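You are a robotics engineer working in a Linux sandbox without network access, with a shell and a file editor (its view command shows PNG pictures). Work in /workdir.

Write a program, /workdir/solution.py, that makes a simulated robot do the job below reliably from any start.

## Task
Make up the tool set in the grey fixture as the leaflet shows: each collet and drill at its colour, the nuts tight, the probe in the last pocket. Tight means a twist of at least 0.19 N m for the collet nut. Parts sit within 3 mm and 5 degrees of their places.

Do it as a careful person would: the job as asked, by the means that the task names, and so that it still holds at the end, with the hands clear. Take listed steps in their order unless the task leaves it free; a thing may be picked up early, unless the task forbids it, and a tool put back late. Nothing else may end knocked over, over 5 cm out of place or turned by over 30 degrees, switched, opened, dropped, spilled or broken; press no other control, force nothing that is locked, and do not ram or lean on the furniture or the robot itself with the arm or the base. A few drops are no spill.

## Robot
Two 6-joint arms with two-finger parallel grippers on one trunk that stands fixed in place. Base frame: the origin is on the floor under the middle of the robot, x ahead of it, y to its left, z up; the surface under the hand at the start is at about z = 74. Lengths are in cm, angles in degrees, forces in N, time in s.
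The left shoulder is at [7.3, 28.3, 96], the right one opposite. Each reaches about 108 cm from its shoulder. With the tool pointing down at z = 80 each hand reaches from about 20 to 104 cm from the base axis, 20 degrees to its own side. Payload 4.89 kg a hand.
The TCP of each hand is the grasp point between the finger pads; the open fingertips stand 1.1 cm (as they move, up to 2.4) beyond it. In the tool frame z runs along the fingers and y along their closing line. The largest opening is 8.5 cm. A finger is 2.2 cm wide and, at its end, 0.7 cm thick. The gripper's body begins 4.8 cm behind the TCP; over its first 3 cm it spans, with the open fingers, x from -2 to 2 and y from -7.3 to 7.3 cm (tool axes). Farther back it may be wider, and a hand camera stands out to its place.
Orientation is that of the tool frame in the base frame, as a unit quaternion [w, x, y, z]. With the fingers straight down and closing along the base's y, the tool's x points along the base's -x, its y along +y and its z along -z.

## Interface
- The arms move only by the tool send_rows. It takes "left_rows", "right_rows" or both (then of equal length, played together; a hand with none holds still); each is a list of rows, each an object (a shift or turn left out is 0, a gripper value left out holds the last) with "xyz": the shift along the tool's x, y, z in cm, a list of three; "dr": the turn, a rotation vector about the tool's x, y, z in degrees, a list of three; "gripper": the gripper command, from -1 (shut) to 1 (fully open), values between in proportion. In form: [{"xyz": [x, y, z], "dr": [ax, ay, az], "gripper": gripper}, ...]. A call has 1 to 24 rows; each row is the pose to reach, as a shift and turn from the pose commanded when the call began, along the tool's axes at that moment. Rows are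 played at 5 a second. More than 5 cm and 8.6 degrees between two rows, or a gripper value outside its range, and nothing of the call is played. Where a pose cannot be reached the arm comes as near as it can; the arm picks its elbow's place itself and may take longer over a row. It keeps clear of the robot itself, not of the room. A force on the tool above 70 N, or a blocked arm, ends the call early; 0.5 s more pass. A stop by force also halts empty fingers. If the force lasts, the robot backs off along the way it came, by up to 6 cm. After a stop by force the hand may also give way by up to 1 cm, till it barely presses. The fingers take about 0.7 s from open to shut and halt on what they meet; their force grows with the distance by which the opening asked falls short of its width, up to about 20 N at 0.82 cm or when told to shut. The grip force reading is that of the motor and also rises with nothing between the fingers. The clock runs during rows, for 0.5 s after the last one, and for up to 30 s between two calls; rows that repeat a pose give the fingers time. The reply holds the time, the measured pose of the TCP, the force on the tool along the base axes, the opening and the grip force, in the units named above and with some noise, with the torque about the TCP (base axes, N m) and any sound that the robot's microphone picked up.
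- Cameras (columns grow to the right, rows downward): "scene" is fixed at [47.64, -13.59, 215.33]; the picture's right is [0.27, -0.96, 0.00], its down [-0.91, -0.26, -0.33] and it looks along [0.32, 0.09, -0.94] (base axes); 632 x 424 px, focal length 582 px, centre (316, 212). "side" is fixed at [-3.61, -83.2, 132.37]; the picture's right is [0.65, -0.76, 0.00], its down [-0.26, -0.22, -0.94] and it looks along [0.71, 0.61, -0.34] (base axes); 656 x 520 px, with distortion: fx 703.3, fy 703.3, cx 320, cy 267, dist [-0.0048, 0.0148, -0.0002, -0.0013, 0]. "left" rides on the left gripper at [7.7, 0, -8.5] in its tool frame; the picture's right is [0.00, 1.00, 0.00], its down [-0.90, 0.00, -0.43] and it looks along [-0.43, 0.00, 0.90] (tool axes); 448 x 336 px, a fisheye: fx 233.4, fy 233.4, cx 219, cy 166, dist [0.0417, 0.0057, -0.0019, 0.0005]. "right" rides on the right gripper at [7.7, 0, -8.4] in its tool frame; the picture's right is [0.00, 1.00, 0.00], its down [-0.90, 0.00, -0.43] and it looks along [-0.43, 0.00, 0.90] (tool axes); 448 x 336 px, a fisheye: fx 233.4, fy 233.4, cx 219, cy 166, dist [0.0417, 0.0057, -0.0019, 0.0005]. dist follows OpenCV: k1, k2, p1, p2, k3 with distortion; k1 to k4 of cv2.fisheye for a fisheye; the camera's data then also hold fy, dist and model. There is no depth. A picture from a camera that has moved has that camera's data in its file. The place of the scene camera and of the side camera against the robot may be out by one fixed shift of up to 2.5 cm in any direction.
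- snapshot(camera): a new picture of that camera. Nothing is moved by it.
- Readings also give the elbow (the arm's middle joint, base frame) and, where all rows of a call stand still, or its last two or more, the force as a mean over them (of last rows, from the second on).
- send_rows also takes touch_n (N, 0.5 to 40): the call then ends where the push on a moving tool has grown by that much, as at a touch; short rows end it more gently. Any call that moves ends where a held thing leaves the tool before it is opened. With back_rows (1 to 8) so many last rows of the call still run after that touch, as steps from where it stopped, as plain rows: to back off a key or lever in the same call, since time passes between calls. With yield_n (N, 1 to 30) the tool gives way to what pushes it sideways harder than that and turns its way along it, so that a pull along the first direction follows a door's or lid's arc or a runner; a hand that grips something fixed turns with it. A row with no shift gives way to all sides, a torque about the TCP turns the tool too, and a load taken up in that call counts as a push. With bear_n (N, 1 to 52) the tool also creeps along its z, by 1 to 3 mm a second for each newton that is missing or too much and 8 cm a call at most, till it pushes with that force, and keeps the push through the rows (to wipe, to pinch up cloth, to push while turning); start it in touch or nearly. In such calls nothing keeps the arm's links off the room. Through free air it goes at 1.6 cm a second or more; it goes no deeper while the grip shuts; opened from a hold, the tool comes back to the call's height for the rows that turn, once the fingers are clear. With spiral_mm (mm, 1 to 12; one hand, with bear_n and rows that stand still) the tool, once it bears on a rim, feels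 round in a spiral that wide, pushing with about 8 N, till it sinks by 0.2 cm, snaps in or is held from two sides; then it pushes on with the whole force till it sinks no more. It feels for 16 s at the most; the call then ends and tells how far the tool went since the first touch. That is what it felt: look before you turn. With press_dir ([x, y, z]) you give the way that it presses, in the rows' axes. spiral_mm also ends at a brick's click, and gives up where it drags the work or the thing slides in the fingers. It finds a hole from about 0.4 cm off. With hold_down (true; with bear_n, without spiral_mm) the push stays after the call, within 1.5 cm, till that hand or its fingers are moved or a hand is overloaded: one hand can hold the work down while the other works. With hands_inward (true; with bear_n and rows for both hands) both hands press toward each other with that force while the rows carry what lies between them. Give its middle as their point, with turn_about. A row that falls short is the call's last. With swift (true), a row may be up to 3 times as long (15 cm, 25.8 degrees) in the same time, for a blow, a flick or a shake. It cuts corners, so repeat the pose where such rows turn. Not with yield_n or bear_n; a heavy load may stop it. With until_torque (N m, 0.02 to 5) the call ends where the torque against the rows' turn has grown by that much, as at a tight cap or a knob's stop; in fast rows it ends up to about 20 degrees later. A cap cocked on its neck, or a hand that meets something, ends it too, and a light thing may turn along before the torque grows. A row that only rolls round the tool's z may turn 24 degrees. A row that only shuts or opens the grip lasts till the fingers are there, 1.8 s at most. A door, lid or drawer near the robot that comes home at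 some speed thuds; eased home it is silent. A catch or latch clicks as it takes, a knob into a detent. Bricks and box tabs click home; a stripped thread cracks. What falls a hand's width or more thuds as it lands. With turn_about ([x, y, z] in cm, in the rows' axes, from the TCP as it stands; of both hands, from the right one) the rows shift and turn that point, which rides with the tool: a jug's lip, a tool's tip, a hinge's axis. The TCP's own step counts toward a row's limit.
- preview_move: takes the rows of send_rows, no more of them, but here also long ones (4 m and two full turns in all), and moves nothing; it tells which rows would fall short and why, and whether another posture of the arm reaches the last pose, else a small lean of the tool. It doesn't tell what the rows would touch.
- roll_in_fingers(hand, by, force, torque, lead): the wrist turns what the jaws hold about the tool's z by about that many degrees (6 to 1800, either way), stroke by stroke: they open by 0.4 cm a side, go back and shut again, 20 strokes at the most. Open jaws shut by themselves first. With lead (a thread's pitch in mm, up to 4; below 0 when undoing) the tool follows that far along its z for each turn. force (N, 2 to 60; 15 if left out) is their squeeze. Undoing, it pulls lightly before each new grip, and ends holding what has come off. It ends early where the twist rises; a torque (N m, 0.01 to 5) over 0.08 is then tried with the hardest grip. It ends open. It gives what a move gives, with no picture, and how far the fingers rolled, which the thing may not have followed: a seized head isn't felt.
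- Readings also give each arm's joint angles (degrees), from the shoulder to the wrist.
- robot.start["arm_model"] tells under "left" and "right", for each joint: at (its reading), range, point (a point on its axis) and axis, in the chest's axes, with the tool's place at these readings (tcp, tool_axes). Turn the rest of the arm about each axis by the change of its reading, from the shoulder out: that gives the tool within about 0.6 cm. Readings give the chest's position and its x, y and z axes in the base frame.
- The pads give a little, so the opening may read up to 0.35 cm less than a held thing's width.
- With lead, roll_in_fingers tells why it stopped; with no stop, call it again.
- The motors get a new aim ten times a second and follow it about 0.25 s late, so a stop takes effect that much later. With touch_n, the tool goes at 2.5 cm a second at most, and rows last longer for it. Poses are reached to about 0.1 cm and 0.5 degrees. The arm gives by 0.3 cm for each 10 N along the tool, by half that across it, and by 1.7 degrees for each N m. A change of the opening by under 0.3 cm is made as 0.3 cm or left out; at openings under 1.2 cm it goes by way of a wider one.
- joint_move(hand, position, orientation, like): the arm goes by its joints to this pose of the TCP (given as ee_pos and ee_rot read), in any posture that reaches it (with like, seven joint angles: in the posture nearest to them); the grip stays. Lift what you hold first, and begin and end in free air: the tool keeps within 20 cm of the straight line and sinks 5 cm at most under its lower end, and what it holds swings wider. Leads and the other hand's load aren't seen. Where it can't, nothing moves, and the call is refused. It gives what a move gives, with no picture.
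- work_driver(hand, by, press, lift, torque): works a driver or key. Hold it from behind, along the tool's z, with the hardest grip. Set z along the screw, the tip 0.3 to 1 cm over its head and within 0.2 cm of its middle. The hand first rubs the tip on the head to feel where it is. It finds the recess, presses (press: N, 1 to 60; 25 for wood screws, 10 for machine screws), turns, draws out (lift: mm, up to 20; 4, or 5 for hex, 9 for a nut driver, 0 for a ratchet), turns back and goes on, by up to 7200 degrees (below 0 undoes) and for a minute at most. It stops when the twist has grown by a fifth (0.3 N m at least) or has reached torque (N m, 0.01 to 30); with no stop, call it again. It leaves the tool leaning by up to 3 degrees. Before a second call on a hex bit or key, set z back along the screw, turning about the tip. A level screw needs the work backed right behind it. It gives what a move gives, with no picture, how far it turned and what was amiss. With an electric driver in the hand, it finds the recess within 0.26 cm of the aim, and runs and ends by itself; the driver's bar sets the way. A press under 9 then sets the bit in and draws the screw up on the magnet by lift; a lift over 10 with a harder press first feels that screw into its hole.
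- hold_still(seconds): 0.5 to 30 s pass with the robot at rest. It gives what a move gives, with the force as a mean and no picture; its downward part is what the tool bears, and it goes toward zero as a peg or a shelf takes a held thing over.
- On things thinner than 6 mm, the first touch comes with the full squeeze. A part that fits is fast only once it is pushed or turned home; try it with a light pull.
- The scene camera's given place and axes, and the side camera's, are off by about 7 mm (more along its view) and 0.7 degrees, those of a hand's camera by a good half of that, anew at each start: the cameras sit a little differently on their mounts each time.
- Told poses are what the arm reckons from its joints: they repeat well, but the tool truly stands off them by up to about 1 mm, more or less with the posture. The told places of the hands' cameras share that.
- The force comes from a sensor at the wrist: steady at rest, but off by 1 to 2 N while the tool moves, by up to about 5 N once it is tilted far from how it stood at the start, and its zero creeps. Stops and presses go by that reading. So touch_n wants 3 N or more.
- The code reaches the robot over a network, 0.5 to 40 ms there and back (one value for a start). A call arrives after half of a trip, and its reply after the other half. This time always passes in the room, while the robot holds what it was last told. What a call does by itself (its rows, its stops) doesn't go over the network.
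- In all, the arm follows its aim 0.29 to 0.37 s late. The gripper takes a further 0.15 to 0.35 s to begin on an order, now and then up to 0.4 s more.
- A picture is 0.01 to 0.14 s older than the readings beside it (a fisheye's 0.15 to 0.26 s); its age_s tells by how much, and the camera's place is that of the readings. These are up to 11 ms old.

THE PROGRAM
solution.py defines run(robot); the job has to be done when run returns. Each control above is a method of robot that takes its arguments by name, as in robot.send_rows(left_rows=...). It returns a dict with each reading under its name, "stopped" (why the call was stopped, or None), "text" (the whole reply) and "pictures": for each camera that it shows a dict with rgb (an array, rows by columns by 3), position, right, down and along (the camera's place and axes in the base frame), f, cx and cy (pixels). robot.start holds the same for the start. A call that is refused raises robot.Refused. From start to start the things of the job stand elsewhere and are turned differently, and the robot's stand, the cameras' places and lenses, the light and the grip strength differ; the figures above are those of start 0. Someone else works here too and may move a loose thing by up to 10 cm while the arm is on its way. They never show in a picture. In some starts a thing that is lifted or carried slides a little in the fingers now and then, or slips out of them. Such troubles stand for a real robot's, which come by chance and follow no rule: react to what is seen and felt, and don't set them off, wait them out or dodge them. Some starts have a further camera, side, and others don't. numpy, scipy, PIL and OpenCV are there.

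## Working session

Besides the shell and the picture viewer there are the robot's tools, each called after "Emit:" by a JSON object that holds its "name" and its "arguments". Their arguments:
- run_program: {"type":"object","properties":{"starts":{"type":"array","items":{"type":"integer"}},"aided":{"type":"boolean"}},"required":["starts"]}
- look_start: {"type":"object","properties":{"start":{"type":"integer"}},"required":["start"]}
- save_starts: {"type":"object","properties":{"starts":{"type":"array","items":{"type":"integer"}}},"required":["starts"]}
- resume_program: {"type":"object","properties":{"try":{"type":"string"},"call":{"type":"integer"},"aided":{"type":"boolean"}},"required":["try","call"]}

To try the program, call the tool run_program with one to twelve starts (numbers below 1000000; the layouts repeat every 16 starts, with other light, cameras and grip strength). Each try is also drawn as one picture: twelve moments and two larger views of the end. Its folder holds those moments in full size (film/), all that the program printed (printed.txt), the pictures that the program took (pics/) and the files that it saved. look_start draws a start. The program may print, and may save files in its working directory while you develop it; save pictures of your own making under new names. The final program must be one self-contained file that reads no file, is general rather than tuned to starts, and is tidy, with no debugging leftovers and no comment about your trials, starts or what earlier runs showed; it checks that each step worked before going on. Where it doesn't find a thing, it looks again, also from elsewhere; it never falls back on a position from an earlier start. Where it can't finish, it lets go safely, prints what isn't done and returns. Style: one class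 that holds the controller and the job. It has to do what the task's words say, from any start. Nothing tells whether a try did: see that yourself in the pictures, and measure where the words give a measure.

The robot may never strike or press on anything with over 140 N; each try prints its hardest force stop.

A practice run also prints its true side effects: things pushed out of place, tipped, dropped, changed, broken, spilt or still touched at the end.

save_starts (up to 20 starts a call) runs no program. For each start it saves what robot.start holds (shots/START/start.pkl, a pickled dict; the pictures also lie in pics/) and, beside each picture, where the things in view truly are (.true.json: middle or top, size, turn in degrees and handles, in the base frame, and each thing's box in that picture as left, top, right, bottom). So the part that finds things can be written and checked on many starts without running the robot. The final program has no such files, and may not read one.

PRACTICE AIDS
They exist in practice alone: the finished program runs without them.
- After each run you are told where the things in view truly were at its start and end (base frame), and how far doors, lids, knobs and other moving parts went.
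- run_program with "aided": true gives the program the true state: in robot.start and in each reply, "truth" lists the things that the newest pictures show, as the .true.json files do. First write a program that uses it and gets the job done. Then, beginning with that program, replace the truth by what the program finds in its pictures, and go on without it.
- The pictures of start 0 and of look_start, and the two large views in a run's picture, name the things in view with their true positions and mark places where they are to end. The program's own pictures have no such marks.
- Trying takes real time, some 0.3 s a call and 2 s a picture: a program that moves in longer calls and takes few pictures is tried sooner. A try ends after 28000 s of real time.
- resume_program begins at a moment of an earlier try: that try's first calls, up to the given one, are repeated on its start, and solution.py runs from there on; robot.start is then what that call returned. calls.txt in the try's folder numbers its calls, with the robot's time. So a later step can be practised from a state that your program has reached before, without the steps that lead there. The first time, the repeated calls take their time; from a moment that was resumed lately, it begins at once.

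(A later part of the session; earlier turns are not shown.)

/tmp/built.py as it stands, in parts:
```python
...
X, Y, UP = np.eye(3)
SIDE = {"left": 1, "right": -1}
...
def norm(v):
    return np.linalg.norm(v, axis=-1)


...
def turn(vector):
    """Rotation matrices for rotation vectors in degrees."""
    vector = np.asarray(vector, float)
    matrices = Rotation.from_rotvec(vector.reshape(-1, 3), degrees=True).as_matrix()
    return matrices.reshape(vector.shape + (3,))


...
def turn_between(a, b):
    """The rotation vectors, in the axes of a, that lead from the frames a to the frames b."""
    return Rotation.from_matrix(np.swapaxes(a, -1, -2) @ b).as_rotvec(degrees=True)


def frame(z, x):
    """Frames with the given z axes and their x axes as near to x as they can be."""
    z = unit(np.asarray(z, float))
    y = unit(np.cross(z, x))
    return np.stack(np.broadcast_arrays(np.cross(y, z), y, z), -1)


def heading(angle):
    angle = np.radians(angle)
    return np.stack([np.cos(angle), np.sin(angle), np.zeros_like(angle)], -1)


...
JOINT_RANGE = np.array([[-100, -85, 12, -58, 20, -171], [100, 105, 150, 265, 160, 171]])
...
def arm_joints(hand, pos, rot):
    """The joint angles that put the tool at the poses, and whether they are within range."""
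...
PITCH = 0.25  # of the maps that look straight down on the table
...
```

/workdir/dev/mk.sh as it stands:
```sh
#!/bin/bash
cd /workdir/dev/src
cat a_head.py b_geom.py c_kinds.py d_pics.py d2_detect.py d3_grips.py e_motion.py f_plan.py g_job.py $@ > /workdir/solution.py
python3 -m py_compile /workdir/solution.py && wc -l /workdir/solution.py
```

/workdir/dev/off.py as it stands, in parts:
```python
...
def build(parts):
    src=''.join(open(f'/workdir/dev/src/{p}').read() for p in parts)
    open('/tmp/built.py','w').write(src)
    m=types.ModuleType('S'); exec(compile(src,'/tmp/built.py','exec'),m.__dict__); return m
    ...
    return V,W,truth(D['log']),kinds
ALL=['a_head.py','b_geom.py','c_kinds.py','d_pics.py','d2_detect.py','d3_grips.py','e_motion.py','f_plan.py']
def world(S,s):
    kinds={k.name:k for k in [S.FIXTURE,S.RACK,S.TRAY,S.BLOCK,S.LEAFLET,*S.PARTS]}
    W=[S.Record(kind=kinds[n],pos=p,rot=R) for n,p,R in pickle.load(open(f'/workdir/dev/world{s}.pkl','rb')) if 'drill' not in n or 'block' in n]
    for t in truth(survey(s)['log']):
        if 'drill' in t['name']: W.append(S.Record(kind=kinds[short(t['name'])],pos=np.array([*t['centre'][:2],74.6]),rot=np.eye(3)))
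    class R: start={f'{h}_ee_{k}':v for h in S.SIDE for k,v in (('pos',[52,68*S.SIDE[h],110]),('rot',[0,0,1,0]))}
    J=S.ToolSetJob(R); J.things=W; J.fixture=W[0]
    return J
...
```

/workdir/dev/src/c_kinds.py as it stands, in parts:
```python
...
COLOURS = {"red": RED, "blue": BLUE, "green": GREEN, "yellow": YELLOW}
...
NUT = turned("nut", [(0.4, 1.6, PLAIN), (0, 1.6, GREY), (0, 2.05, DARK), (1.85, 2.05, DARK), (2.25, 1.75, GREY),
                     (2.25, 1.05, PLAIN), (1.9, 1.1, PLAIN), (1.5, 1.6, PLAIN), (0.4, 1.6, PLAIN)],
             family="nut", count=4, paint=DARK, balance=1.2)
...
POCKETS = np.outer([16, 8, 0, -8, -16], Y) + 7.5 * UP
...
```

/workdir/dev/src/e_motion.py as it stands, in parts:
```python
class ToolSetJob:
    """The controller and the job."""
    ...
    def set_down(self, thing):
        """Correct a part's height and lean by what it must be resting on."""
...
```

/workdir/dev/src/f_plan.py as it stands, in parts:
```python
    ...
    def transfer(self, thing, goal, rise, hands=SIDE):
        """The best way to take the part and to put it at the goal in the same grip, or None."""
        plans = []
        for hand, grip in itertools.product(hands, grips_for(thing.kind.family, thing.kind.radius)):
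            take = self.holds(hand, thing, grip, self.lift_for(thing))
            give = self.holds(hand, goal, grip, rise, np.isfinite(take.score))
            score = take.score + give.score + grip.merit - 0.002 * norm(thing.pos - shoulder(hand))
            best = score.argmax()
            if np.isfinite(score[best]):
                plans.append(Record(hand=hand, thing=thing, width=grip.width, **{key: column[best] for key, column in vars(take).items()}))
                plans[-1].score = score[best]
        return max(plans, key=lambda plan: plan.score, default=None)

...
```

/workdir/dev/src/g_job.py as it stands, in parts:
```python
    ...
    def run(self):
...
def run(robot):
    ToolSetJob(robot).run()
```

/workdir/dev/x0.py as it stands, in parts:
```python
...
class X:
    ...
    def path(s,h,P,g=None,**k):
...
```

```bash
cd /workdir; tail -20 runs/014_start5/out.txt
```

```text
    ~~~~~~~~~~~~~~~~~^^^^^^^^^^^^^^^^^^^^^^^^^^^^^^^^^^^^^^^^^^^^^^^^^^^^^^^^
  File "solution.py", line 893, in find_fixture
    need(rough, "the scene camera doesn't show the fixture")
    ^^^^
NameError: name 'need' is not defined

During handling of the above exception, another exception occurred:

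Traceback (most recent call last):
  File "solution.py", line 1357, in run
    job.run()
    ~~~~~~~^^
  File "solution.py", line 1275, in run
    self.survey()
    ~~~~~~~~~~~^^
  File "solution.py", line 1339, in traced
    except Trouble as e:
           ^^^^^^^
NameError: name 'Trouble' is not defined
END calls 3 sim 7.3 real 3 cpu 2
```

```bash
cd /workdir; python3 - <<'EOF'
p='dev/src/e_motion.py'; s=open(p).read()
s='''

# -------------------------------------------------------------------------------------- job

# Heights of a part's foot above the table: at its place, where it is let go, and from where it is lowered.
HEIGHTS = {"holder": (0.8, 1.6, 9.5), "probe": (0.8, 1.6, 9.5), "collet": (10.75, 11.85, 14.7),
           "drill": (9.6, 9.6, 15.3), "nut": (12.2, 12.5, 21.0)}
THREAD = 0.15  # pitch
TIGHT = 0.24  # the twist to be felt at a nut, which leaves a margin over the 0.19 asked

# Views of the left half of the table, as (eye, target, heading of the picture's top) from the fixture.
SURVEY = [((-24, 8, 30), (-6, 6, 2), 180), ((-20, 26, 33), (-14, 26, 0), 180), ((-20, 46, 34), (-12, 46, 0), 180),
          ((-6, 28, 32), (0, 14, 4), 120), ((2, 42, 34), (6, 42, 0), 60), ((1, 24, 34), (4, 22, 0), 30),
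          ((3, 8, 34), (4, 6, 4), 30), ((-14, 6, 33), (-14, 6, 0), 30)]


class Trouble(Exception):
    """A step did not go as it should."""


def need(condition, complaint):
    if not condition:
        raise Trouble(complaint)


'''+s.lstrip('\n')
open(p,'w').write(s)
EOF
wc -l dev/src/*; dev/mk.sh z_dev.py
```

```text
   24 dev/src/a_head.py
  130 dev/src/b_geom.py
  157 dev/src/c_kinds.py
  163 dev/src/d2_detect.py
   36 dev/src/d3_grips.py
  184 dev/src/d_pics.py
  300 dev/src/e_motion.py
   80 dev/src/f_plan.py
   50 dev/src/f_survey0.py
  235 dev/src/g_job.py
   76 dev/src/z_dev.py
 1435 total
1385 /workdir/solution.py
```

Emit:
{"name": "run_program", "arguments": {"starts": [5], "aided": true}}

```text
start 5: the program ran to its end; ended at 144 s after 58 calls; force stops 0; side effects: tool holder3 is still touched; picture: runs/015_start5/film.png
truly, at the start (base frame, cm): collet holder middle [64.8, 28.9, 76.2], turned -73.0 degrees; red-topped collet middle [82.0, 13.0, 75.7], turned 36.0 degrees; red-banded drill middle [78.1, -9.1, 79.0], turned -91.0 degrees; collet holder middle [84.8, 42.6, 76.2], turned -20.0 degrees; blue-topped collet middle [83.8, 27.6, 75.7], turned -83.0 degrees; blue-banded drill middle [77.8, -19.1, 79.2], turned -91.0 degrees; collet holder middle [68.7, 44.6, 76.2], turned 148.0 degrees; green-topped collet middle [77.2, 1.5, 75.1], turned -7.0 degrees; green-banded drill middle [78.2, -4.1, 79.5], turned -91.0 degrees; collet holder middle [75.7, -44.8, 76.2], turned -177.0 degrees; yellow-topped collet middle [71.7, 22.8, 75.7], turned -3.0 degrees; yellow-banded drill middle [78.0, -14.1, 79.7], turned -91.0 degrees; setting probe middle [103.7, -32.7, 76.1], turned 52.0 degrees; collet nut middle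 [70.1, 12.3, 75.1], turned -112.0 degrees; collet nut middle [66.4, 4.5, 75.1], turned -39.0 degrees; collet nut middle [66.7, -3.0, 75.1], turned -70.0 degrees
truly, at the end (base frame, cm): collet holder middle [64.8, 28.9, 76.2], turned -73.0 degrees; red-topped collet middle [82.0, 13.0, 75.7], turned 36.0 degrees; red-banded drill middle [78.1, -9.1, 79.0], turned -91.0 degrees; collet holder middle [84.8, 42.6, 76.2], turned -20.0 degrees; blue-topped collet middle [83.8, 27.6, 75.7], turned -83.0 degrees; blue-banded drill middle [77.8, -19.1, 79.2], turned -91.0 degrees; collet holder middle [68.7, 44.6, 76.2], turned 148.0 degrees; green-topped collet middle [77.2, 1.5, 75.1], turned -7.0 degrees; green-banded drill middle [78.2, -4.1, 79.5], turned -91.0 degrees; collet holder middle [75.8, -44.8, 78.1], turned -174.0 degrees; yellow-topped collet middle [71.7, 22.8, 75.7], turned -3.0 degrees; yellow-banded drill middle [78.0, -14.1, 79.7], turned -91.0 degrees; setting probe middle [103.7, -32.7, 76.1], turned 52.0 degrees; collet nut middle [70.1, 12.3, 75.1], turned -112.0 degrees; collet nut middle [66.4, 4.5, 75.1], turned -39.0 degrees; collet nut middle [66.7, -3.0, 75.1], turned -70.0 degrees
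```

```bash
cd /workdir; cat runs/015_start5/out.txt | cut -c1-200 | head -120
```

```text
#0 t0 survey 
    fixture[89.99  1.99 81.5 ]t0 b0.00
    rack[ 81.04 -29.99  81.5 ]t0 b0.75
    drill block[ 78.01 -11.63  77.4 ]t0 b0.87
    rack[80.98 34.   81.5 ]t0 b0.70
    tray[77.32 14.82 75.4 ]t0 b0.96
    leaflet[118.26  10.52 100.08]t29 b0.00
    probe[103.93 -32.53  76.3 ]t89 err[0.23 0.17 0.2 ]t92 b0.73
    holder[84.7  42.56 76.27]t91 err[-0.1  -0.04  0.07]t90 b0.80
    holder[ 75.82 -44.82  76.33]t92 err[ 0.12 -0.02  0.13]t90 b0.77
    holder[68.77 44.57 76.27]t90 err[ 0.07 -0.03  0.07]t90 b0.76
    holder[64.75 28.93 76.35]t92 err[-0.05  0.03  0.15]t90 b0.71
    nut[ 68.42 -13.86  75.12]t0 err[  1.72 -10.86   0.02]t0 b0.94
    nut[70.08 12.31 75.12]t0 err[-0.02  0.01  0.02]t0 b0.94
    nut[66.43  4.56 75.12]t0 err[0.03 0.06 0.02]t0 b0.93
    nut[66.67 -3.01 75.12]t0 err[-0.03 -0.01  0.02]t0 b0.92
    blue collet[83.75 27.59 75.75]t0 err[-0.05 -0.01  0.05]t0 b0.87
    green collet[77.23  1.53 75.24]t91 err[0.03 0.03 0.14]t83 b0.81
    red collet[81.96 12.95 75.75]t0 err[-0.04 -0.05  0.05]t0 b0.75
    yellow collet[71.69 22.83 75.75]t0 err[-0.01  0.03  0.05]t0 b0.54
    yellow drill[ 77.98 -14.1   79.76]t1 err[-0.02  0.    0.06]t0 b0.71
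    red drill[78.12 -9.1  79.  ]t1 err[0.02 0.   0.  ]t0 b0.79
    green drill[78.25 -4.08 79.51]t2 err[0.05 0.02 0.01]t0 b0.67
    blue drill[ 77.93 -19.1   79.26]t3 err[0.13 0.   0.06]t0 b0.55
#45 t103 fill red holder
  refind holder[ 75.75 -44.84  76.33]t92 err[ 0.05 -0.04  0.13]t90 b0.66 n2
  #51 t129 pick plan(right holder[ 75.75 -44.84  76.33]t92 err[ 0.05 -0.04  0.13]t90 z[ 0.73  0.05 -0.68] cam-0.7 w4.6 o6.8 s2.81) [_,_]
    refind holder[ 75.47 -44.86  76.33]t92 err[-0.23 -0.06  0.13]t90 b0.55 n1
    refind holder[ 75.74 -44.83  76.33]t92 err[ 0.04 -0.03  0.13]t90 b0.65 n3
  #58 TROUBLE in carry: no way with the holder
Traceback (most recent call last):
  File "solution.py", line 1381, in run
    job.run()
    ~~~~~~~^^
  File "solution.py", line 1304, in run
    self.fill(station, kind)
    ~~~~~~~~~^^^^^^^^^^^^^^^
  File "solution.py", line 1362, in traced
    try: r = plain(self, *a, **k)
             ~~~~~^^^^^^^^^^^^^^^
  File "solution.py", line 1285, in fill
    part, hand = self.bring(station, kind)
                 ~~~~~~~~~~^^^^^^^^^^^^^^^
  File "solution.py", line 1362, in traced
    try: r = plain(self, *a, **k)
             ~~~~~^^^^^^^^^^^^^^^
  File "solution.py", line 1216, in bring
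    give = self.carry(hand, goal, rise)
  File "solution.py", line 1362, in traced
    try: r = plain(self, *a, **k)
             ~~~~~^^^^^^^^^^^^^^^
  File "solution.py", line 1130, in carry
    need(self.travel(hand, give.pos + rise * UP, give.rot), f"no way with the {load.kind.name}")
    ~~~~^^^^^^^^^^^^^^^^^^^^^^^^^^^^^^^^^^^^^^^^^^^^^^^^^^^^^^^^^^^^^^^^^^^^^^^^^^^^^^^^^^^^^^^^
  File "solution.py", line 717, in need
    raise Trouble(complaint)
<run_path>.Trouble: no way with the holder
END calls 58 sim 144.2 real 94 cpu 57
```

```bash
cd /workdir; sed -i "s/'f_plan.py'\]/'f_plan.py','g_job.py']/" dev/off.py; cat > dev/mock.py <<'EOF'
import sys; sys.path.insert(0,'/workdir/dev')
from off import *
import traceback
S=build(ALL); globals().update(vars(S))
class Fake:
    def __init__(s):
        s.p={h:(np.array([52,68.*SIDE[h],110]),frame(-UP,heading(180.+30*SIDE[h]))) for h in SIDE}; s.w=dict.fromkeys(SIDE,8.5); s.t=0; s.n=0; s.expect=0; s.start=s.read(); s.low=9
    def read(s):
        r={'stopped':None,'t':s.t}
        for h in SIDE:
            q=Rotation.from_matrix(s.p[h][1]).as_quat(); r.update({f'{h}_ee_pos':s.p[h][0],f'{h}_ee_rot':q[[3,0,1,2]],f'{h}_grip_width':s.w[h],f'{h}_wrist_force':[0,0,0],f'{h}_torque':[0,0,0]})
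        return r
    def hold_still(s,seconds): s.t+=seconds; s.n+=1; return s.read()
    def send_rows(s,left_rows=None,right_rows=None,**o):
        h,rows=('left',left_rows) if left_rows else ('right',right_rows); p0,R0=s.p[h]; s.n+=1
        for r in rows:
            p,R=p0+R0@r['xyz'],R0@turn(r['dr']); a,b=arm_joints(h,p,R),arm_joints(h,*s.p[h])
            assert norm(p-s.p[h][0])<5 and norm(turn_between(s.p[h][1],R))<8.6,'row too long'
            if not a[1] and (a[0]<JOINT_RANGE[0]-3).any()|(a[0]>JOINT_RANGE[1]+3).any() or np.abs(a[0]-b[0]).max()>25: print('   !! joints',a[0],b[0],[f.name for f in traceback.extract_stack()[-5:-1]])
            s.p[h]=p,R; s.t+=.2
            if 'gripper' in r: s.w[h]=(r['gripper']+1)*4.25 or s.expect
        s.t+=.5
        return s.read()
def mock(s):
    J0=world(S,s); R=Fake(); J=ToolSetJob(R); J.things=J0.things; J.fixture=F=J0.fixture
    J.stations=[Record(name=n,pos=F.pos+F.rot@p-7.5*UP,parts=[]) for n,p in zip([*COLOURS,'last'],POCKETS)]
    lo=F.pos-[38,70,0]; T=np.zeros((272,560)); T[int(((60 if F.pos[0]<92 else 65)-lo[0])/PITCH):,12:-12]=1
    J.overview=Record(corner=lo*[1,1,0],shape=T.shape,table=T)
    for t in J.things:
        if t.kind.boxes is None: J.set_down(t)
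    J.survey=lambda *a:None; J.snap=lambda h:1; J.refind=lambda t,v,**k:need(v,'no view'); J.check_load=lambda h:None
    st=Record(n=0,o=[])
    def height(h,p): st.n+=1; return (0.6 if st.n==1 and p.kind.length>12 else 0),1
    J.height_of=height
    J.twist_felt=lambda h,p: 0.3 if R.w[h]<4.3 and p.kind is NUT else 0
    for name in ('pick','screw','fill','stroke_for','stage','drag','recover'):
        if not hasattr(J,name): continue
        def wrap(f,name=name):
            def g(*a,**k):
                if name=='pick': R.expect=a[0].width; p=a[0]; st.o.append(f"{p.hand[0]}{np.degrees(np.arccos(np.clip(-p.rot[:,2]@p.thing.rot[:,2],-1,1)))*np.sign(p.rot[:,0]@p.thing.rot[:,2]):.0f}/{p.score:.1f}"+(f"w{p.width}" if p.thing.kind.length>12 and p.width!=4.6 else ''))
                if name=='screw': R.expect=a[1].width
                if name=='fill': st.n=0; st.o.append('|'+a[1].family[0])
                if name in('stage','drag'): st.o.append(name)
                if name=='recover': st.o.append(f'[{sys.exc_info()[1]}]')
                r=f(*a,**k)
                if name=='stroke_for': st.o.append(f'{r.hand[0].upper()}{len(r.pos)}')
                return r
            return g
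        setattr(J,name,wrap(getattr(J,name)))
    return J,R,st
if __name__=='__main__':
  for s in eval(sys.argv[1]):
    J,R,st=mock(s); t0=time.time()
    try: J.run()
    except Trouble as e: st.o.append(f'FAIL {e}'); pickle.dump(0,open('/tmp/x','wb'))
    print(s,f'{time.time()-t0:.0f}s sim{R.t:.0f} n{R.n}',' '.join(st.o),flush=True)
EOF
cat > dev/par.sh <<'EOF'
#!/bin/bash
export OMP_NUM_THREADS=1 OPENBLAS_NUM_THREADS=1
cd /workdir; (python3 $1 "$2[0::2]" > /tmp/o1 2>&1 & python3 $1 "$2[1::2]" > /tmp/o2 2>&1; wait); cat /tmp/o1 /tmp/o2 | grep -v '^    ' | cut -c1-${3:-330}
EOF
chmod +x dev/par.sh; sed -i 's/ - 0.002 \* norm(thing.pos - shoulder(hand))/ - 0.01 * norm(thing.pos - goal.pos)/' dev/src/f_plan.py; dev/par.sh dev/mock.py "range(16)"
```

```text
(no output)
```

```bash
cd /workdir; ls; ls dev dev/src; wc -l dev/src/*; cat dev/mk.sh dev/par.sh; cat /tmp/o1 /tmp/o2 | tail -20
```

```text
__pycache__
dev
fx.py
mont.py
ortho.py
pics
runs
shots
solution.py
start0
v
dev:
cal.pkl
cal.py
cal2.pkl
cam.py
evaldet.py
mk.sh
mock.py
off.py
par.sh
sheet.py
src
world0.pkl
world1.pkl
world10.pkl
world11.pkl
world12.pkl
world13.pkl
world14.pkl
world15.pkl
world2.pkl
world3.pkl
world4.pkl
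world5.pkl
world6.pkl
world7.pkl
world8.pkl
world9.pkl
x0.py

dev/src:
a_head.py
b_geom.py
c_kinds.py
d2_detect.py
d3_grips.py
d_pics.py
e_motion.py
f_plan.py
f_survey0.py
g_job.py
z_dev.py
   24 dev/src/a_head.py
  130 dev/src/b_geom.py
  157 dev/src/c_kinds.py
  163 dev/src/d2_detect.py
   36 dev/src/d3_grips.py
  184 dev/src/d_pics.py
  300 dev/src/e_motion.py
   80 dev/src/f_plan.py
   50 dev/src/f_survey0.py
  235 dev/src/g_job.py
   76 dev/src/z_dev.py
 1435 total
#!/bin/bash
cd /workdir/dev/src
cat a_head.py b_geom.py c_kinds.py d_pics.py d2_detect.py d3_grips.py e_motion.py f_plan.py g_job.py $@ > /workdir/solution.py
python3 -m py_compile /workdir/solution.py && wc -l /workdir/solution.py
#!/bin/bash
export OMP_NUM_THREADS=1 OPENBLAS_NUM_THREADS=1
cd /workdir; (python3 $1 "$2[0::2]" > /tmp/o1 2>&1 & python3 $1 "$2[1::2]" > /tmp/o2 2>&1; wait); cat /tmp/o1 /tmp/o2 | grep -v '^    ' | cut -c1-${3:-330}
```

```bash
cd /workdir; cat dev/src/a_head.py dev/src/b_geom.py dev/src/c_kinds.py
```

```text
"""Make up the tool set as the leaflet shows: holders, collets, drills, nuts and, last, the probe.

The hand cameras are calibrated on the fixture and find every thing by fitting its outline to their
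pictures. Grasps and paths are searched against the things found, and each step is checked by sight
or by feel. Lengths are in cm, angles in degrees, forces in N and torques in N m.
"""
import itertools
from functools import lru_cache
from types import SimpleNamespace as Record

import cv2
import numpy as np
from scipy.ndimage import shift
from scipy.spatial.transform import Rotation

X, Y, UP = np.eye(3)
SIDE = {"left": 1, "right": -1}
TABLE = 74.0
OPEN = 8.5
LENS = np.array([7.68, 0.0, -8.43])
LENS_AXES = np.array([[0, 1, 0], [-0.9025, 0, -0.4308], [-0.4308, 0, 0.9025]]).T
STAND_OFF = 6.0  # from where the hand goes straight in to a grip
FAR = 3.0  # clearances beyond this are all alike


# ---------------------------------------------------------------------------------- geometry

def norm(v):
    return np.linalg.norm(v, axis=-1)


def unit(v):
    return v / (norm(v)[..., None] + 1e-12)


def dot(a, b):
    return (a * b).sum(-1)


def turn(vector):
    """Rotation matrices for rotation vectors in degrees."""
    vector = np.asarray(vector, float)
    matrices = Rotation.from_rotvec(vector.reshape(-1, 3), degrees=True).as_matrix()
    return matrices.reshape(vector.shape + (3,))


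def yaw(angle):
    return turn(np.multiply.outer(angle, UP))


def turn_between(a, b):
    """The rotation vectors, in the axes of a, that lead from the frames a to the frames b."""
    return Rotation.from_matrix(np.swapaxes(a, -1, -2) @ b).as_rotvec(degrees=True)


def frame(z, x):
    """Frames with the given z axes and their x axes as near to x as they can be."""
    z = unit(np.asarray(z, float))
    y = unit(np.cross(z, x))
    return np.stack(np.broadcast_arrays(np.cross(y, z), y, z), -1)


def heading(angle):
    angle = np.radians(angle)
    return np.stack([np.cos(angle), np.sin(angle), np.zeros_like(angle)], -1)


def apply(rot, v):
    return np.einsum("...ij,...j->...i", rot, v)


def without(things, others):
    return [thing for thing in things if not any(thing is other for other in others)]


def grid(*axes):
    """Every combination of the values, as one flat array for each axis."""
    return [a.ravel() for a in np.meshgrid(*axes, indexing="ij")]


# ------------------------------------------------------------------------------------- arms

UPPER_ARM, FOREARM, WRIST_SIDE, WRIST_DROP, HAND_LENGTH = 42.5, 39.2, 13.35, 10.0, 24.2
JOINT_RANGE = np.array([[-100, -85, 12, -58, 20, -171], [100, 105, 150, 265, 160, 171]])


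def shoulder(hand):
    return np.array([6.0, 42.0 * SIDE[hand], 96.0])


def arm_joints(hand, pos, rot):
    """The joint angles that put the tool at the poses, and whether they are within range."""
    mirror = np.array([1, SIDE[hand], 1])
    x, z = rot[..., 0] * mirror, rot[..., 2] * mirror
    wrist = (pos - shoulder(hand)) * mirror - HAND_LENGTH * z
    offset = np.arcsin(np.minimum(1, WRIST_SIDE / norm(wrist[..., :2])))
    swing = np.degrees(np.arctan2(wrist[..., 1], wrist[..., 0]) + offset)
    out, across = heading(swing), heading(swing + 90)
    drop = -unit(np.cross(across, z))
    far, high = dot(wrist - WRIST_DROP * drop, out), (wrist - WRIST_DROP * drop)[..., 2]
    bend = (far ** 2 + high ** 2 - UPPER_ARM ** 2 - FOREARM ** 2) / (2 * UPPER_ARM * FOREARM)
    elbow = np.arccos(np.clip(bend, -1, 1))
    lift = np.arctan2(far, high) - np.arctan2(FOREARM * np.sin(elbow), UPPER_ARM + FOREARM * np.cos(elbow))
    nod = lift + elbow + np.pi / 2 - np.arctan2(dot(drop, out), drop[..., 2])
    nod = (nod + 1.33) % (2 * np.pi) - 1.33
    sway = np.arccos(np.clip(-dot(z, across), -1, 1))
    roll = np.arctan2(dot(np.cross(drop, x), z), -dot(drop, x))
    joints = np.degrees(np.stack([-np.radians(swing), lift, elbow, nod, sway, roll], -1))
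    return joints, ((joints > JOINT_RANGE[0]) & (joints < JOINT_RANGE[1])).all(-1)


def arm_shape(hand, joints):
    """The tool's poses at the joint angles, and spheres that cover the forearm and the wrist."""
    mirror = np.array([1, SIDE[hand], 1])
    out, across = heading(-joints[..., 0]), heading(90 - joints[..., 0])
    _, lift, elbow, nod, sway, roll = np.moveaxis(np.radians(joints)[..., None], -2, 0)

    def leaning(angle):
        return np.sin(angle) * out + np.cos(angle) * UP

    fore, drop = leaning(lift + elbow), leaning(lift + elbow + np.pi / 2 - nod)
    first = UPPER_ARM * leaning(lift) + FOREARM * fore
    second = first - WRIST_SIDE * across
    wrist = second + WRIST_DROP * drop
    z = np.sin(sway) * np.cross(across, drop) - np.cos(sway) * across
    x = np.sin(roll) * np.cross(z, drop) - np.cos(roll) * drop
    centres = [first - 24 * fore, first - 16 * fore, first - 8 * fore, first, first + 2 * across,
               (first + second) / 2, second, second - 2 * drop, (second + wrist) / 2, wrist, wrist - 2 * z]
    centres = np.stack(centres, -2) * mirror + shoulder(hand)
    return (wrist + HAND_LENGTH * z) * mirror + shoulder(hand), frame(z * mirror, x * mirror), centres


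def finger_tip(opening):
    """How far the fingertips stand beyond the TCP."""
    return np.sqrt(5.75 ** 2 - (opening / 2 - 0.57) ** 2) - 3.3


@lru_cache(maxsize=None)
def hand_spheres(opening):
    """Rows of (x, y, z, radius) in the tool frame that cover the gripper and its camera."""
    pad, tip = opening / 2, finger_tip(opening)
    root, knuckle = tip - 4.45, (6.2, -6.4 - 2.3 * opening / OPEN)
    bars = [((pad + 0.38, tip - 0.38), (pad + 0.38, root + 0.7), (-0.72, 0, 0.72), 0.38, 6),
            ((pad, tip), (pad + 0.75, tip), (-1.1, 0, 1.1), 0.0, 2),
            ((pad + 0.85, tip - 1.1), (pad + 0.85, root), (-0.58, 0.58), 0.52, 5),
            ((pad + 1.5, root - 0.65), (pad + 2.5, root - 0.65), (-0.7, 0.7), 0.7, 2),
            ((pad + 2.5, root - 0.65), knuckle, (0,), 0.9, 5),
            ((pad + 0.75, root), (1.3, -7.75), (-1.3, 1.3), 0.65, 5),
            ((5.0, knuckle[1] - 1), (2.2, -7.0), (0,), 2.0, 2)]
    spheres = [(x, side * y, z, radius) for start, end, xs, radius, count in bars
               for y, z in np.linspace(start, end, count) for x in xs for side in (1, -1)]
    spheres += [(0, 0, -7.0, 2.0), (8.0, 0, -10.0, 2.6), (5.5, 0, -11.5, 2.0)]
    return np.array(spheres + [(0, 0, z, 4.2) for z in (-11.5, -14.5, -17.5, -20.5)])


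# ----------------------------------------------------------------------------------- shapes

PLAIN, STEEL, DARK, GREY, LIGHT, WOOD, GOLD, RED, BLUE, GREEN, YELLOW, BARE = range(-1, 11)
COLOURS = {"red": RED, "blue": BLUE, "green": GREEN, "yellow": YELLOW}
CELL, RIM = 0.05, 7.0  # the raster that holds the distance to a turned part, and its margin


def creases(rows):
    """Edge points, each with its tangent and the normal, inward way and material of its two faces."""
    fields = ("point", "tangent", "normal", "inward", "material")
    return Record(**{name: np.array(column) for name, column in zip(fields, zip(*rows))})


def turned(name, profile, **facts):
    """A solid of revolution about z from rows of (height, radius, material from there on)."""
    corners = np.array([row[:2] for row in profile], float)
    materials = np.array([row[2] for row in profile[:-1]])
    ways = unit(np.diff(corners, axis=0))
    rows, walls, skin = [], [], []
    for i, (height, radius) in enumerate(corners[1:-1]):
        for out in heading(np.linspace(0, 360, int(8 + 14 * radius), endpoint=False)):
            before, after = (a * UP + r * out for a, r in ways[i:i + 2])
            rows.append((height * UP + radius * out, np.cross(UP, out),
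                         [a * out - r * UP for a, r in ways[i:i + 2]], [-before, after], materials[i:i + 2]))
    for start, end, way, material in zip(corners, corners[1:], ways, materials):
        if end[0] - start[0] > 0.25:
            shares = np.linspace(0, 1, int((end[0] - start[0]) / 0.3) + 3)[1:-1, None]
            walls += [(*point, *way, material) for point in start + shares * (end - start)]
        for height, radius in np.linspace(start, end, int(norm(end - start)) + 2)[:-1]:
            skin += [(*(height * UP + radius * out), 0) for out in heading(np.arange(0, 360, 45.0))]
    length, radius = corners.max(0)
    solid = np.zeros((int((radius + RIM) / CELL), int((length + 2 * RIM) / CELL)), np.uint8)
    cv2.fillPoly(solid, [np.round((corners + [RIM, 0]) / CELL).astype(np.int32)], 1)
    outside, inside = (cv2.distanceTransform(mask, cv2.DIST_L2, cv2.DIST_MASK_PRECISE) for mask in (1 - solid, solid))
    return Record(name=name, boxes=None, length=length, radius=radius, middle=length / 2 * UP, creases=creases(rows),
                  walls=np.array(walls), spheres=np.unique(np.round(skin, 2), axis=0),
                  distance=(outside - inside) * CELL, **facts)


def cuboid(name, size, top=PLAIN, sides=PLAIN, extras=(), marks=(), count=1, holds=(), holes=()):
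    """A block that stands on its origin; extras are further (middle, half size) boxes.

    The families of parts that it holds stand with their feet at its holes.
    """
    half, rows = np.array(size) / 2, list(marks)
    for (i, j), a, b in itertools.product(((2, 0), (2, 1), (0, 1)), (1, -1), (1, -1)):
        one, other, along = a * np.eye(3)[i], b * np.eye(3)[j], np.eye(3)[3 - i - j]
        for share in np.linspace(-0.85, 0.85, int(2 * half @ along / 0.6) + 2):
            rows.append(((one + other + share * along + UP) * half, along, [one, other], [-other, -one],
                         [top if one[2] > 0 else sides, sides]))
    return Record(name=name, boxes=np.array([(half * UP, half), *extras], float), paint=top, count=count,
                  length=size[2], radius=norm(half[:2]), middle=size[2] * UP, creases=creases(rows),
                  family="block", holds=holds, holes=holes)


def collet(colour, bore):
    paint = COLOURS[colour]
    return turned(f"{colour} collet",
                  [(0, bore, STEEL), (0, 0.85, STEEL), (2.55, 1.2, paint), (2.75, 1.22, paint), (3.5, 0.87, paint),
                   (3.5, bore, PLAIN), (0, bore, PLAIN)], family="collet", count=1, paint=paint, balance=1.9)


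def drill(colour, radius, length):
    paint = COLOURS[colour]
    return turned(f"{colour} drill",
                  [(0, 0, PLAIN), (0, radius, PLAIN), (4.7, radius, paint), (5.5, radius, GOLD),
                   (length - 0.6 * radius, radius, GOLD), (length, 0, GOLD)],
                  family="drill", count=1, paint=paint, balance=length / 2)


SHANK = [(0, 0, STEEL), (0, 0.4, STEEL), (0.2, 0.55, STEEL), (0.65, 0.55, STEEL), (0.9, 0.35, STEEL),
         (1.85, 0.35, STEEL), (1.85, 0.87, STEEL), (6.87, 1.59, DARK), (6.87, 2.25, DARK), (8.87, 2.25, DARK)]
HOLDER = turned("holder", [*SHANK, (8.87, 1.58, STEEL), (12.4, 1.58, LIGHT), (12.4, 1.27, PLAIN), (9.6, 0.85, PLAIN),
                           (9.6, 0, PLAIN)], family="holder", count=4, paint=DARK, balance=7.4)
PROBE = turned("probe", [*SHANK, (8.87, 2.0, DARK), (11.87, 2.0, RED), (12.87, 2.0, DARK), (13.75, 2.0, DARK),
                         (14.95, 0.92, DARK), (14.95, 0.15, PLAIN), (18.6, 0.15, PLAIN), (18.6, 0, PLAIN)],
               family="probe", count=1, paint=DARK, balance=8.3)
NUT = turned("nut", [(0.4, 1.6, PLAIN), (0, 1.6, GREY), (0, 2.05, DARK), (1.85, 2.05, DARK), (2.25, 1.75, GREY),
                     (2.25, 1.05, PLAIN), (1.9, 1.1, PLAIN), (1.5, 1.6, PLAIN), (0.4, 1.6, PLAIN)],
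             family="nut", count=4, paint=DARK, balance=1.2)
DRILL_SIZES = {"red": (0.3, 8.8), "blue": (0.4, 9.3), "green": (0.5, 9.8), "yellow": (0.6, 10.3)}
COLLETS = {colour: collet(colour, size[0]) for colour, size in DRILL_SIZES.items()}
DRILLS = {colour: drill(colour, *size) for colour, size in DRILL_SIZES.items()}
PARTS = [PROBE, HOLDER, NUT, *COLLETS.values(), *DRILLS.values()]

POCKETS = np.outer([16, 8, 0, -8, -16], Y) + 7.5 * UP
FIXTURE = cuboid(
    "fixture", (8, 40, 7.5), LIGHT, PLAIN,
    extras=[((0, 0, 0.55), (4, 22.5, 0.55)), *((pocket + 0.4 * UP, (0.8, 2.7, 0.4)) for pocket in POCKETS)],
    marks=[(pocket + 1.67 * out, np.cross(UP, out), [UP, -out], [out, -UP], [LIGHT, PLAIN])
           for pocket in POCKETS for out in heading(np.r_[-48:49:8.0, 132:229:8.0])])
RACK = cuboid("rack", (20.8, 6.9, 7.5), BLUE, BLUE, count=2, holds=("holder", "probe"),
              holes=[(x, 0, 0.6) for x in (-7.4, 0, 7.4)])
TRAY = cuboid("tray", (4, 20, 1.4), DARK, DARK, holds=("collet",), holes=[(0, y, 0.45) for y in (-7.5, -2.5, 2.5, 7.5)])
BLOCK = cuboid("drill block", (5, 20, 3.4), WOOD, holds=("drill",), holes=[(0, y, 0.6) for y in (-7.5, -2.5, 2.5, 7.5)])
LEAFLET_FOOT = cuboid("leaflet", (6, 42, 0.1), LIGHT, PLAIN)
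LEAFLET = cuboid("leaflet", (0.3, 42, 29.7), LIGHT, LIGHT, extras=[((7, 0, 13), (7.6, 21.6, 17.5))])


def unseen(pos, size, rot=np.eye(3)):
    """A space that the arms keep out of because nothing is known of it."""
    return Record(kind=cuboid("unseen space", size), pos=pos, rot=rot)


def distance_to(thing, points):
    """The signed distance from the points to the thing."""
    local, kind = (points - thing.pos) @ thing.rot, thing.kind
    if kind.boxes is None:
        rows, columns = kind.distance.shape
        row = np.minimum(norm(local[..., :2]) / CELL + 0.5, rows - 1).astype(int)
        return kind.distance[row, np.clip((local[..., 2] + RIM) / CELL + 0.5, 0, columns - 1).astype(int)]
    nearest = np.inf
    for middle, half in kind.boxes:
        beyond = np.abs(local - middle) - half
        nearest = np.minimum(nearest, norm(np.maximum(beyond, 0)) + np.minimum(beyond.max(-1), 0))
    return nearest


def middle_of(thing):
    return thing.pos + thing.rot @ thing.kind.middle


def contour(thing, eye):
    """The points of the thing's outline as seen from the eye: place, tangent, inward way and material."""
    edges, local = thing.kind.creases, (eye - thing.pos) @ thing.rot
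    shown = np.where(dot(edges.normal, (local - edges.point)[:, None]) > 0, edges.material, PLAIN - 1)
    keep = np.flatnonzero((shown.max(1) > PLAIN) & (shown[:, 0] != shown[:, 1]))
    face = shown[keep].argmax(1)
    parts = [(edges.point[keep], edges.tangent[keep], edges.inward[keep, face], shown[keep, face])]
    if thing.kind.boxes is None:
        height, radius, rise, spread, material = thing.kind.walls.T
        grazing = (radius + spread / rise * (local[2] - height)) / (norm(local[:2]) + 1e-6)
        keep = (np.abs(grazing) < 1) & (material > PLAIN)
        shown = np.where(material == STEEL, 0.8 * radius, radius)  # the rim of bare steel mirrors the table
        for side in (1, -1):
            out = heading(np.degrees(np.arctan2(local[1], local[0]) + side * np.arccos(grazing[keep])))
            parts.append((shown[keep, None] * out + height[keep, None] * UP,
                          spread[keep, None] * out + rise[keep, None] * UP, -out, material[keep].astype(int)))
    point, tangent, inward, material = (np.concatenate(column) for column in zip(*parts))
    point, keep = point @ thing.rot.T + thing.pos, slice(None)
    if thing.kind.boxes is None:
        sight = point + np.geomspace(0.3, 9, 14)[:, None, None] * unit(eye - point)
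        keep = distance_to(thing, sight).min(0) > np.where(material == STEEL, -0.4, -0.11)
        keep &= (material != LIGHT) | (thing.rot[2, 2] > 0.7)  # steel shines white only where it faces up
    return point[keep], tangent[keep] @ thing.rot.T, inward[keep] @ thing.rot.T, material[keep]


def bounds(thing):
    """The lowest and the highest corner of an upright box around the thing."""
    if thing.kind.boxes is None:
        ends = np.array([thing.pos, thing.pos + thing.kind.length * thing.rot[:, 2]])
        return ends.min(0) - thing.kind.radius, ends.max(0) + thing.kind.radius
    middles = thing.kind.boxes[:, 0] @ thing.rot.T + thing.pos
    halves = thing.kind.boxes[:, 1] @ np.abs(thing.rot.T)
    return (middles - halves).min(0), (middles + halves).max(0)
```

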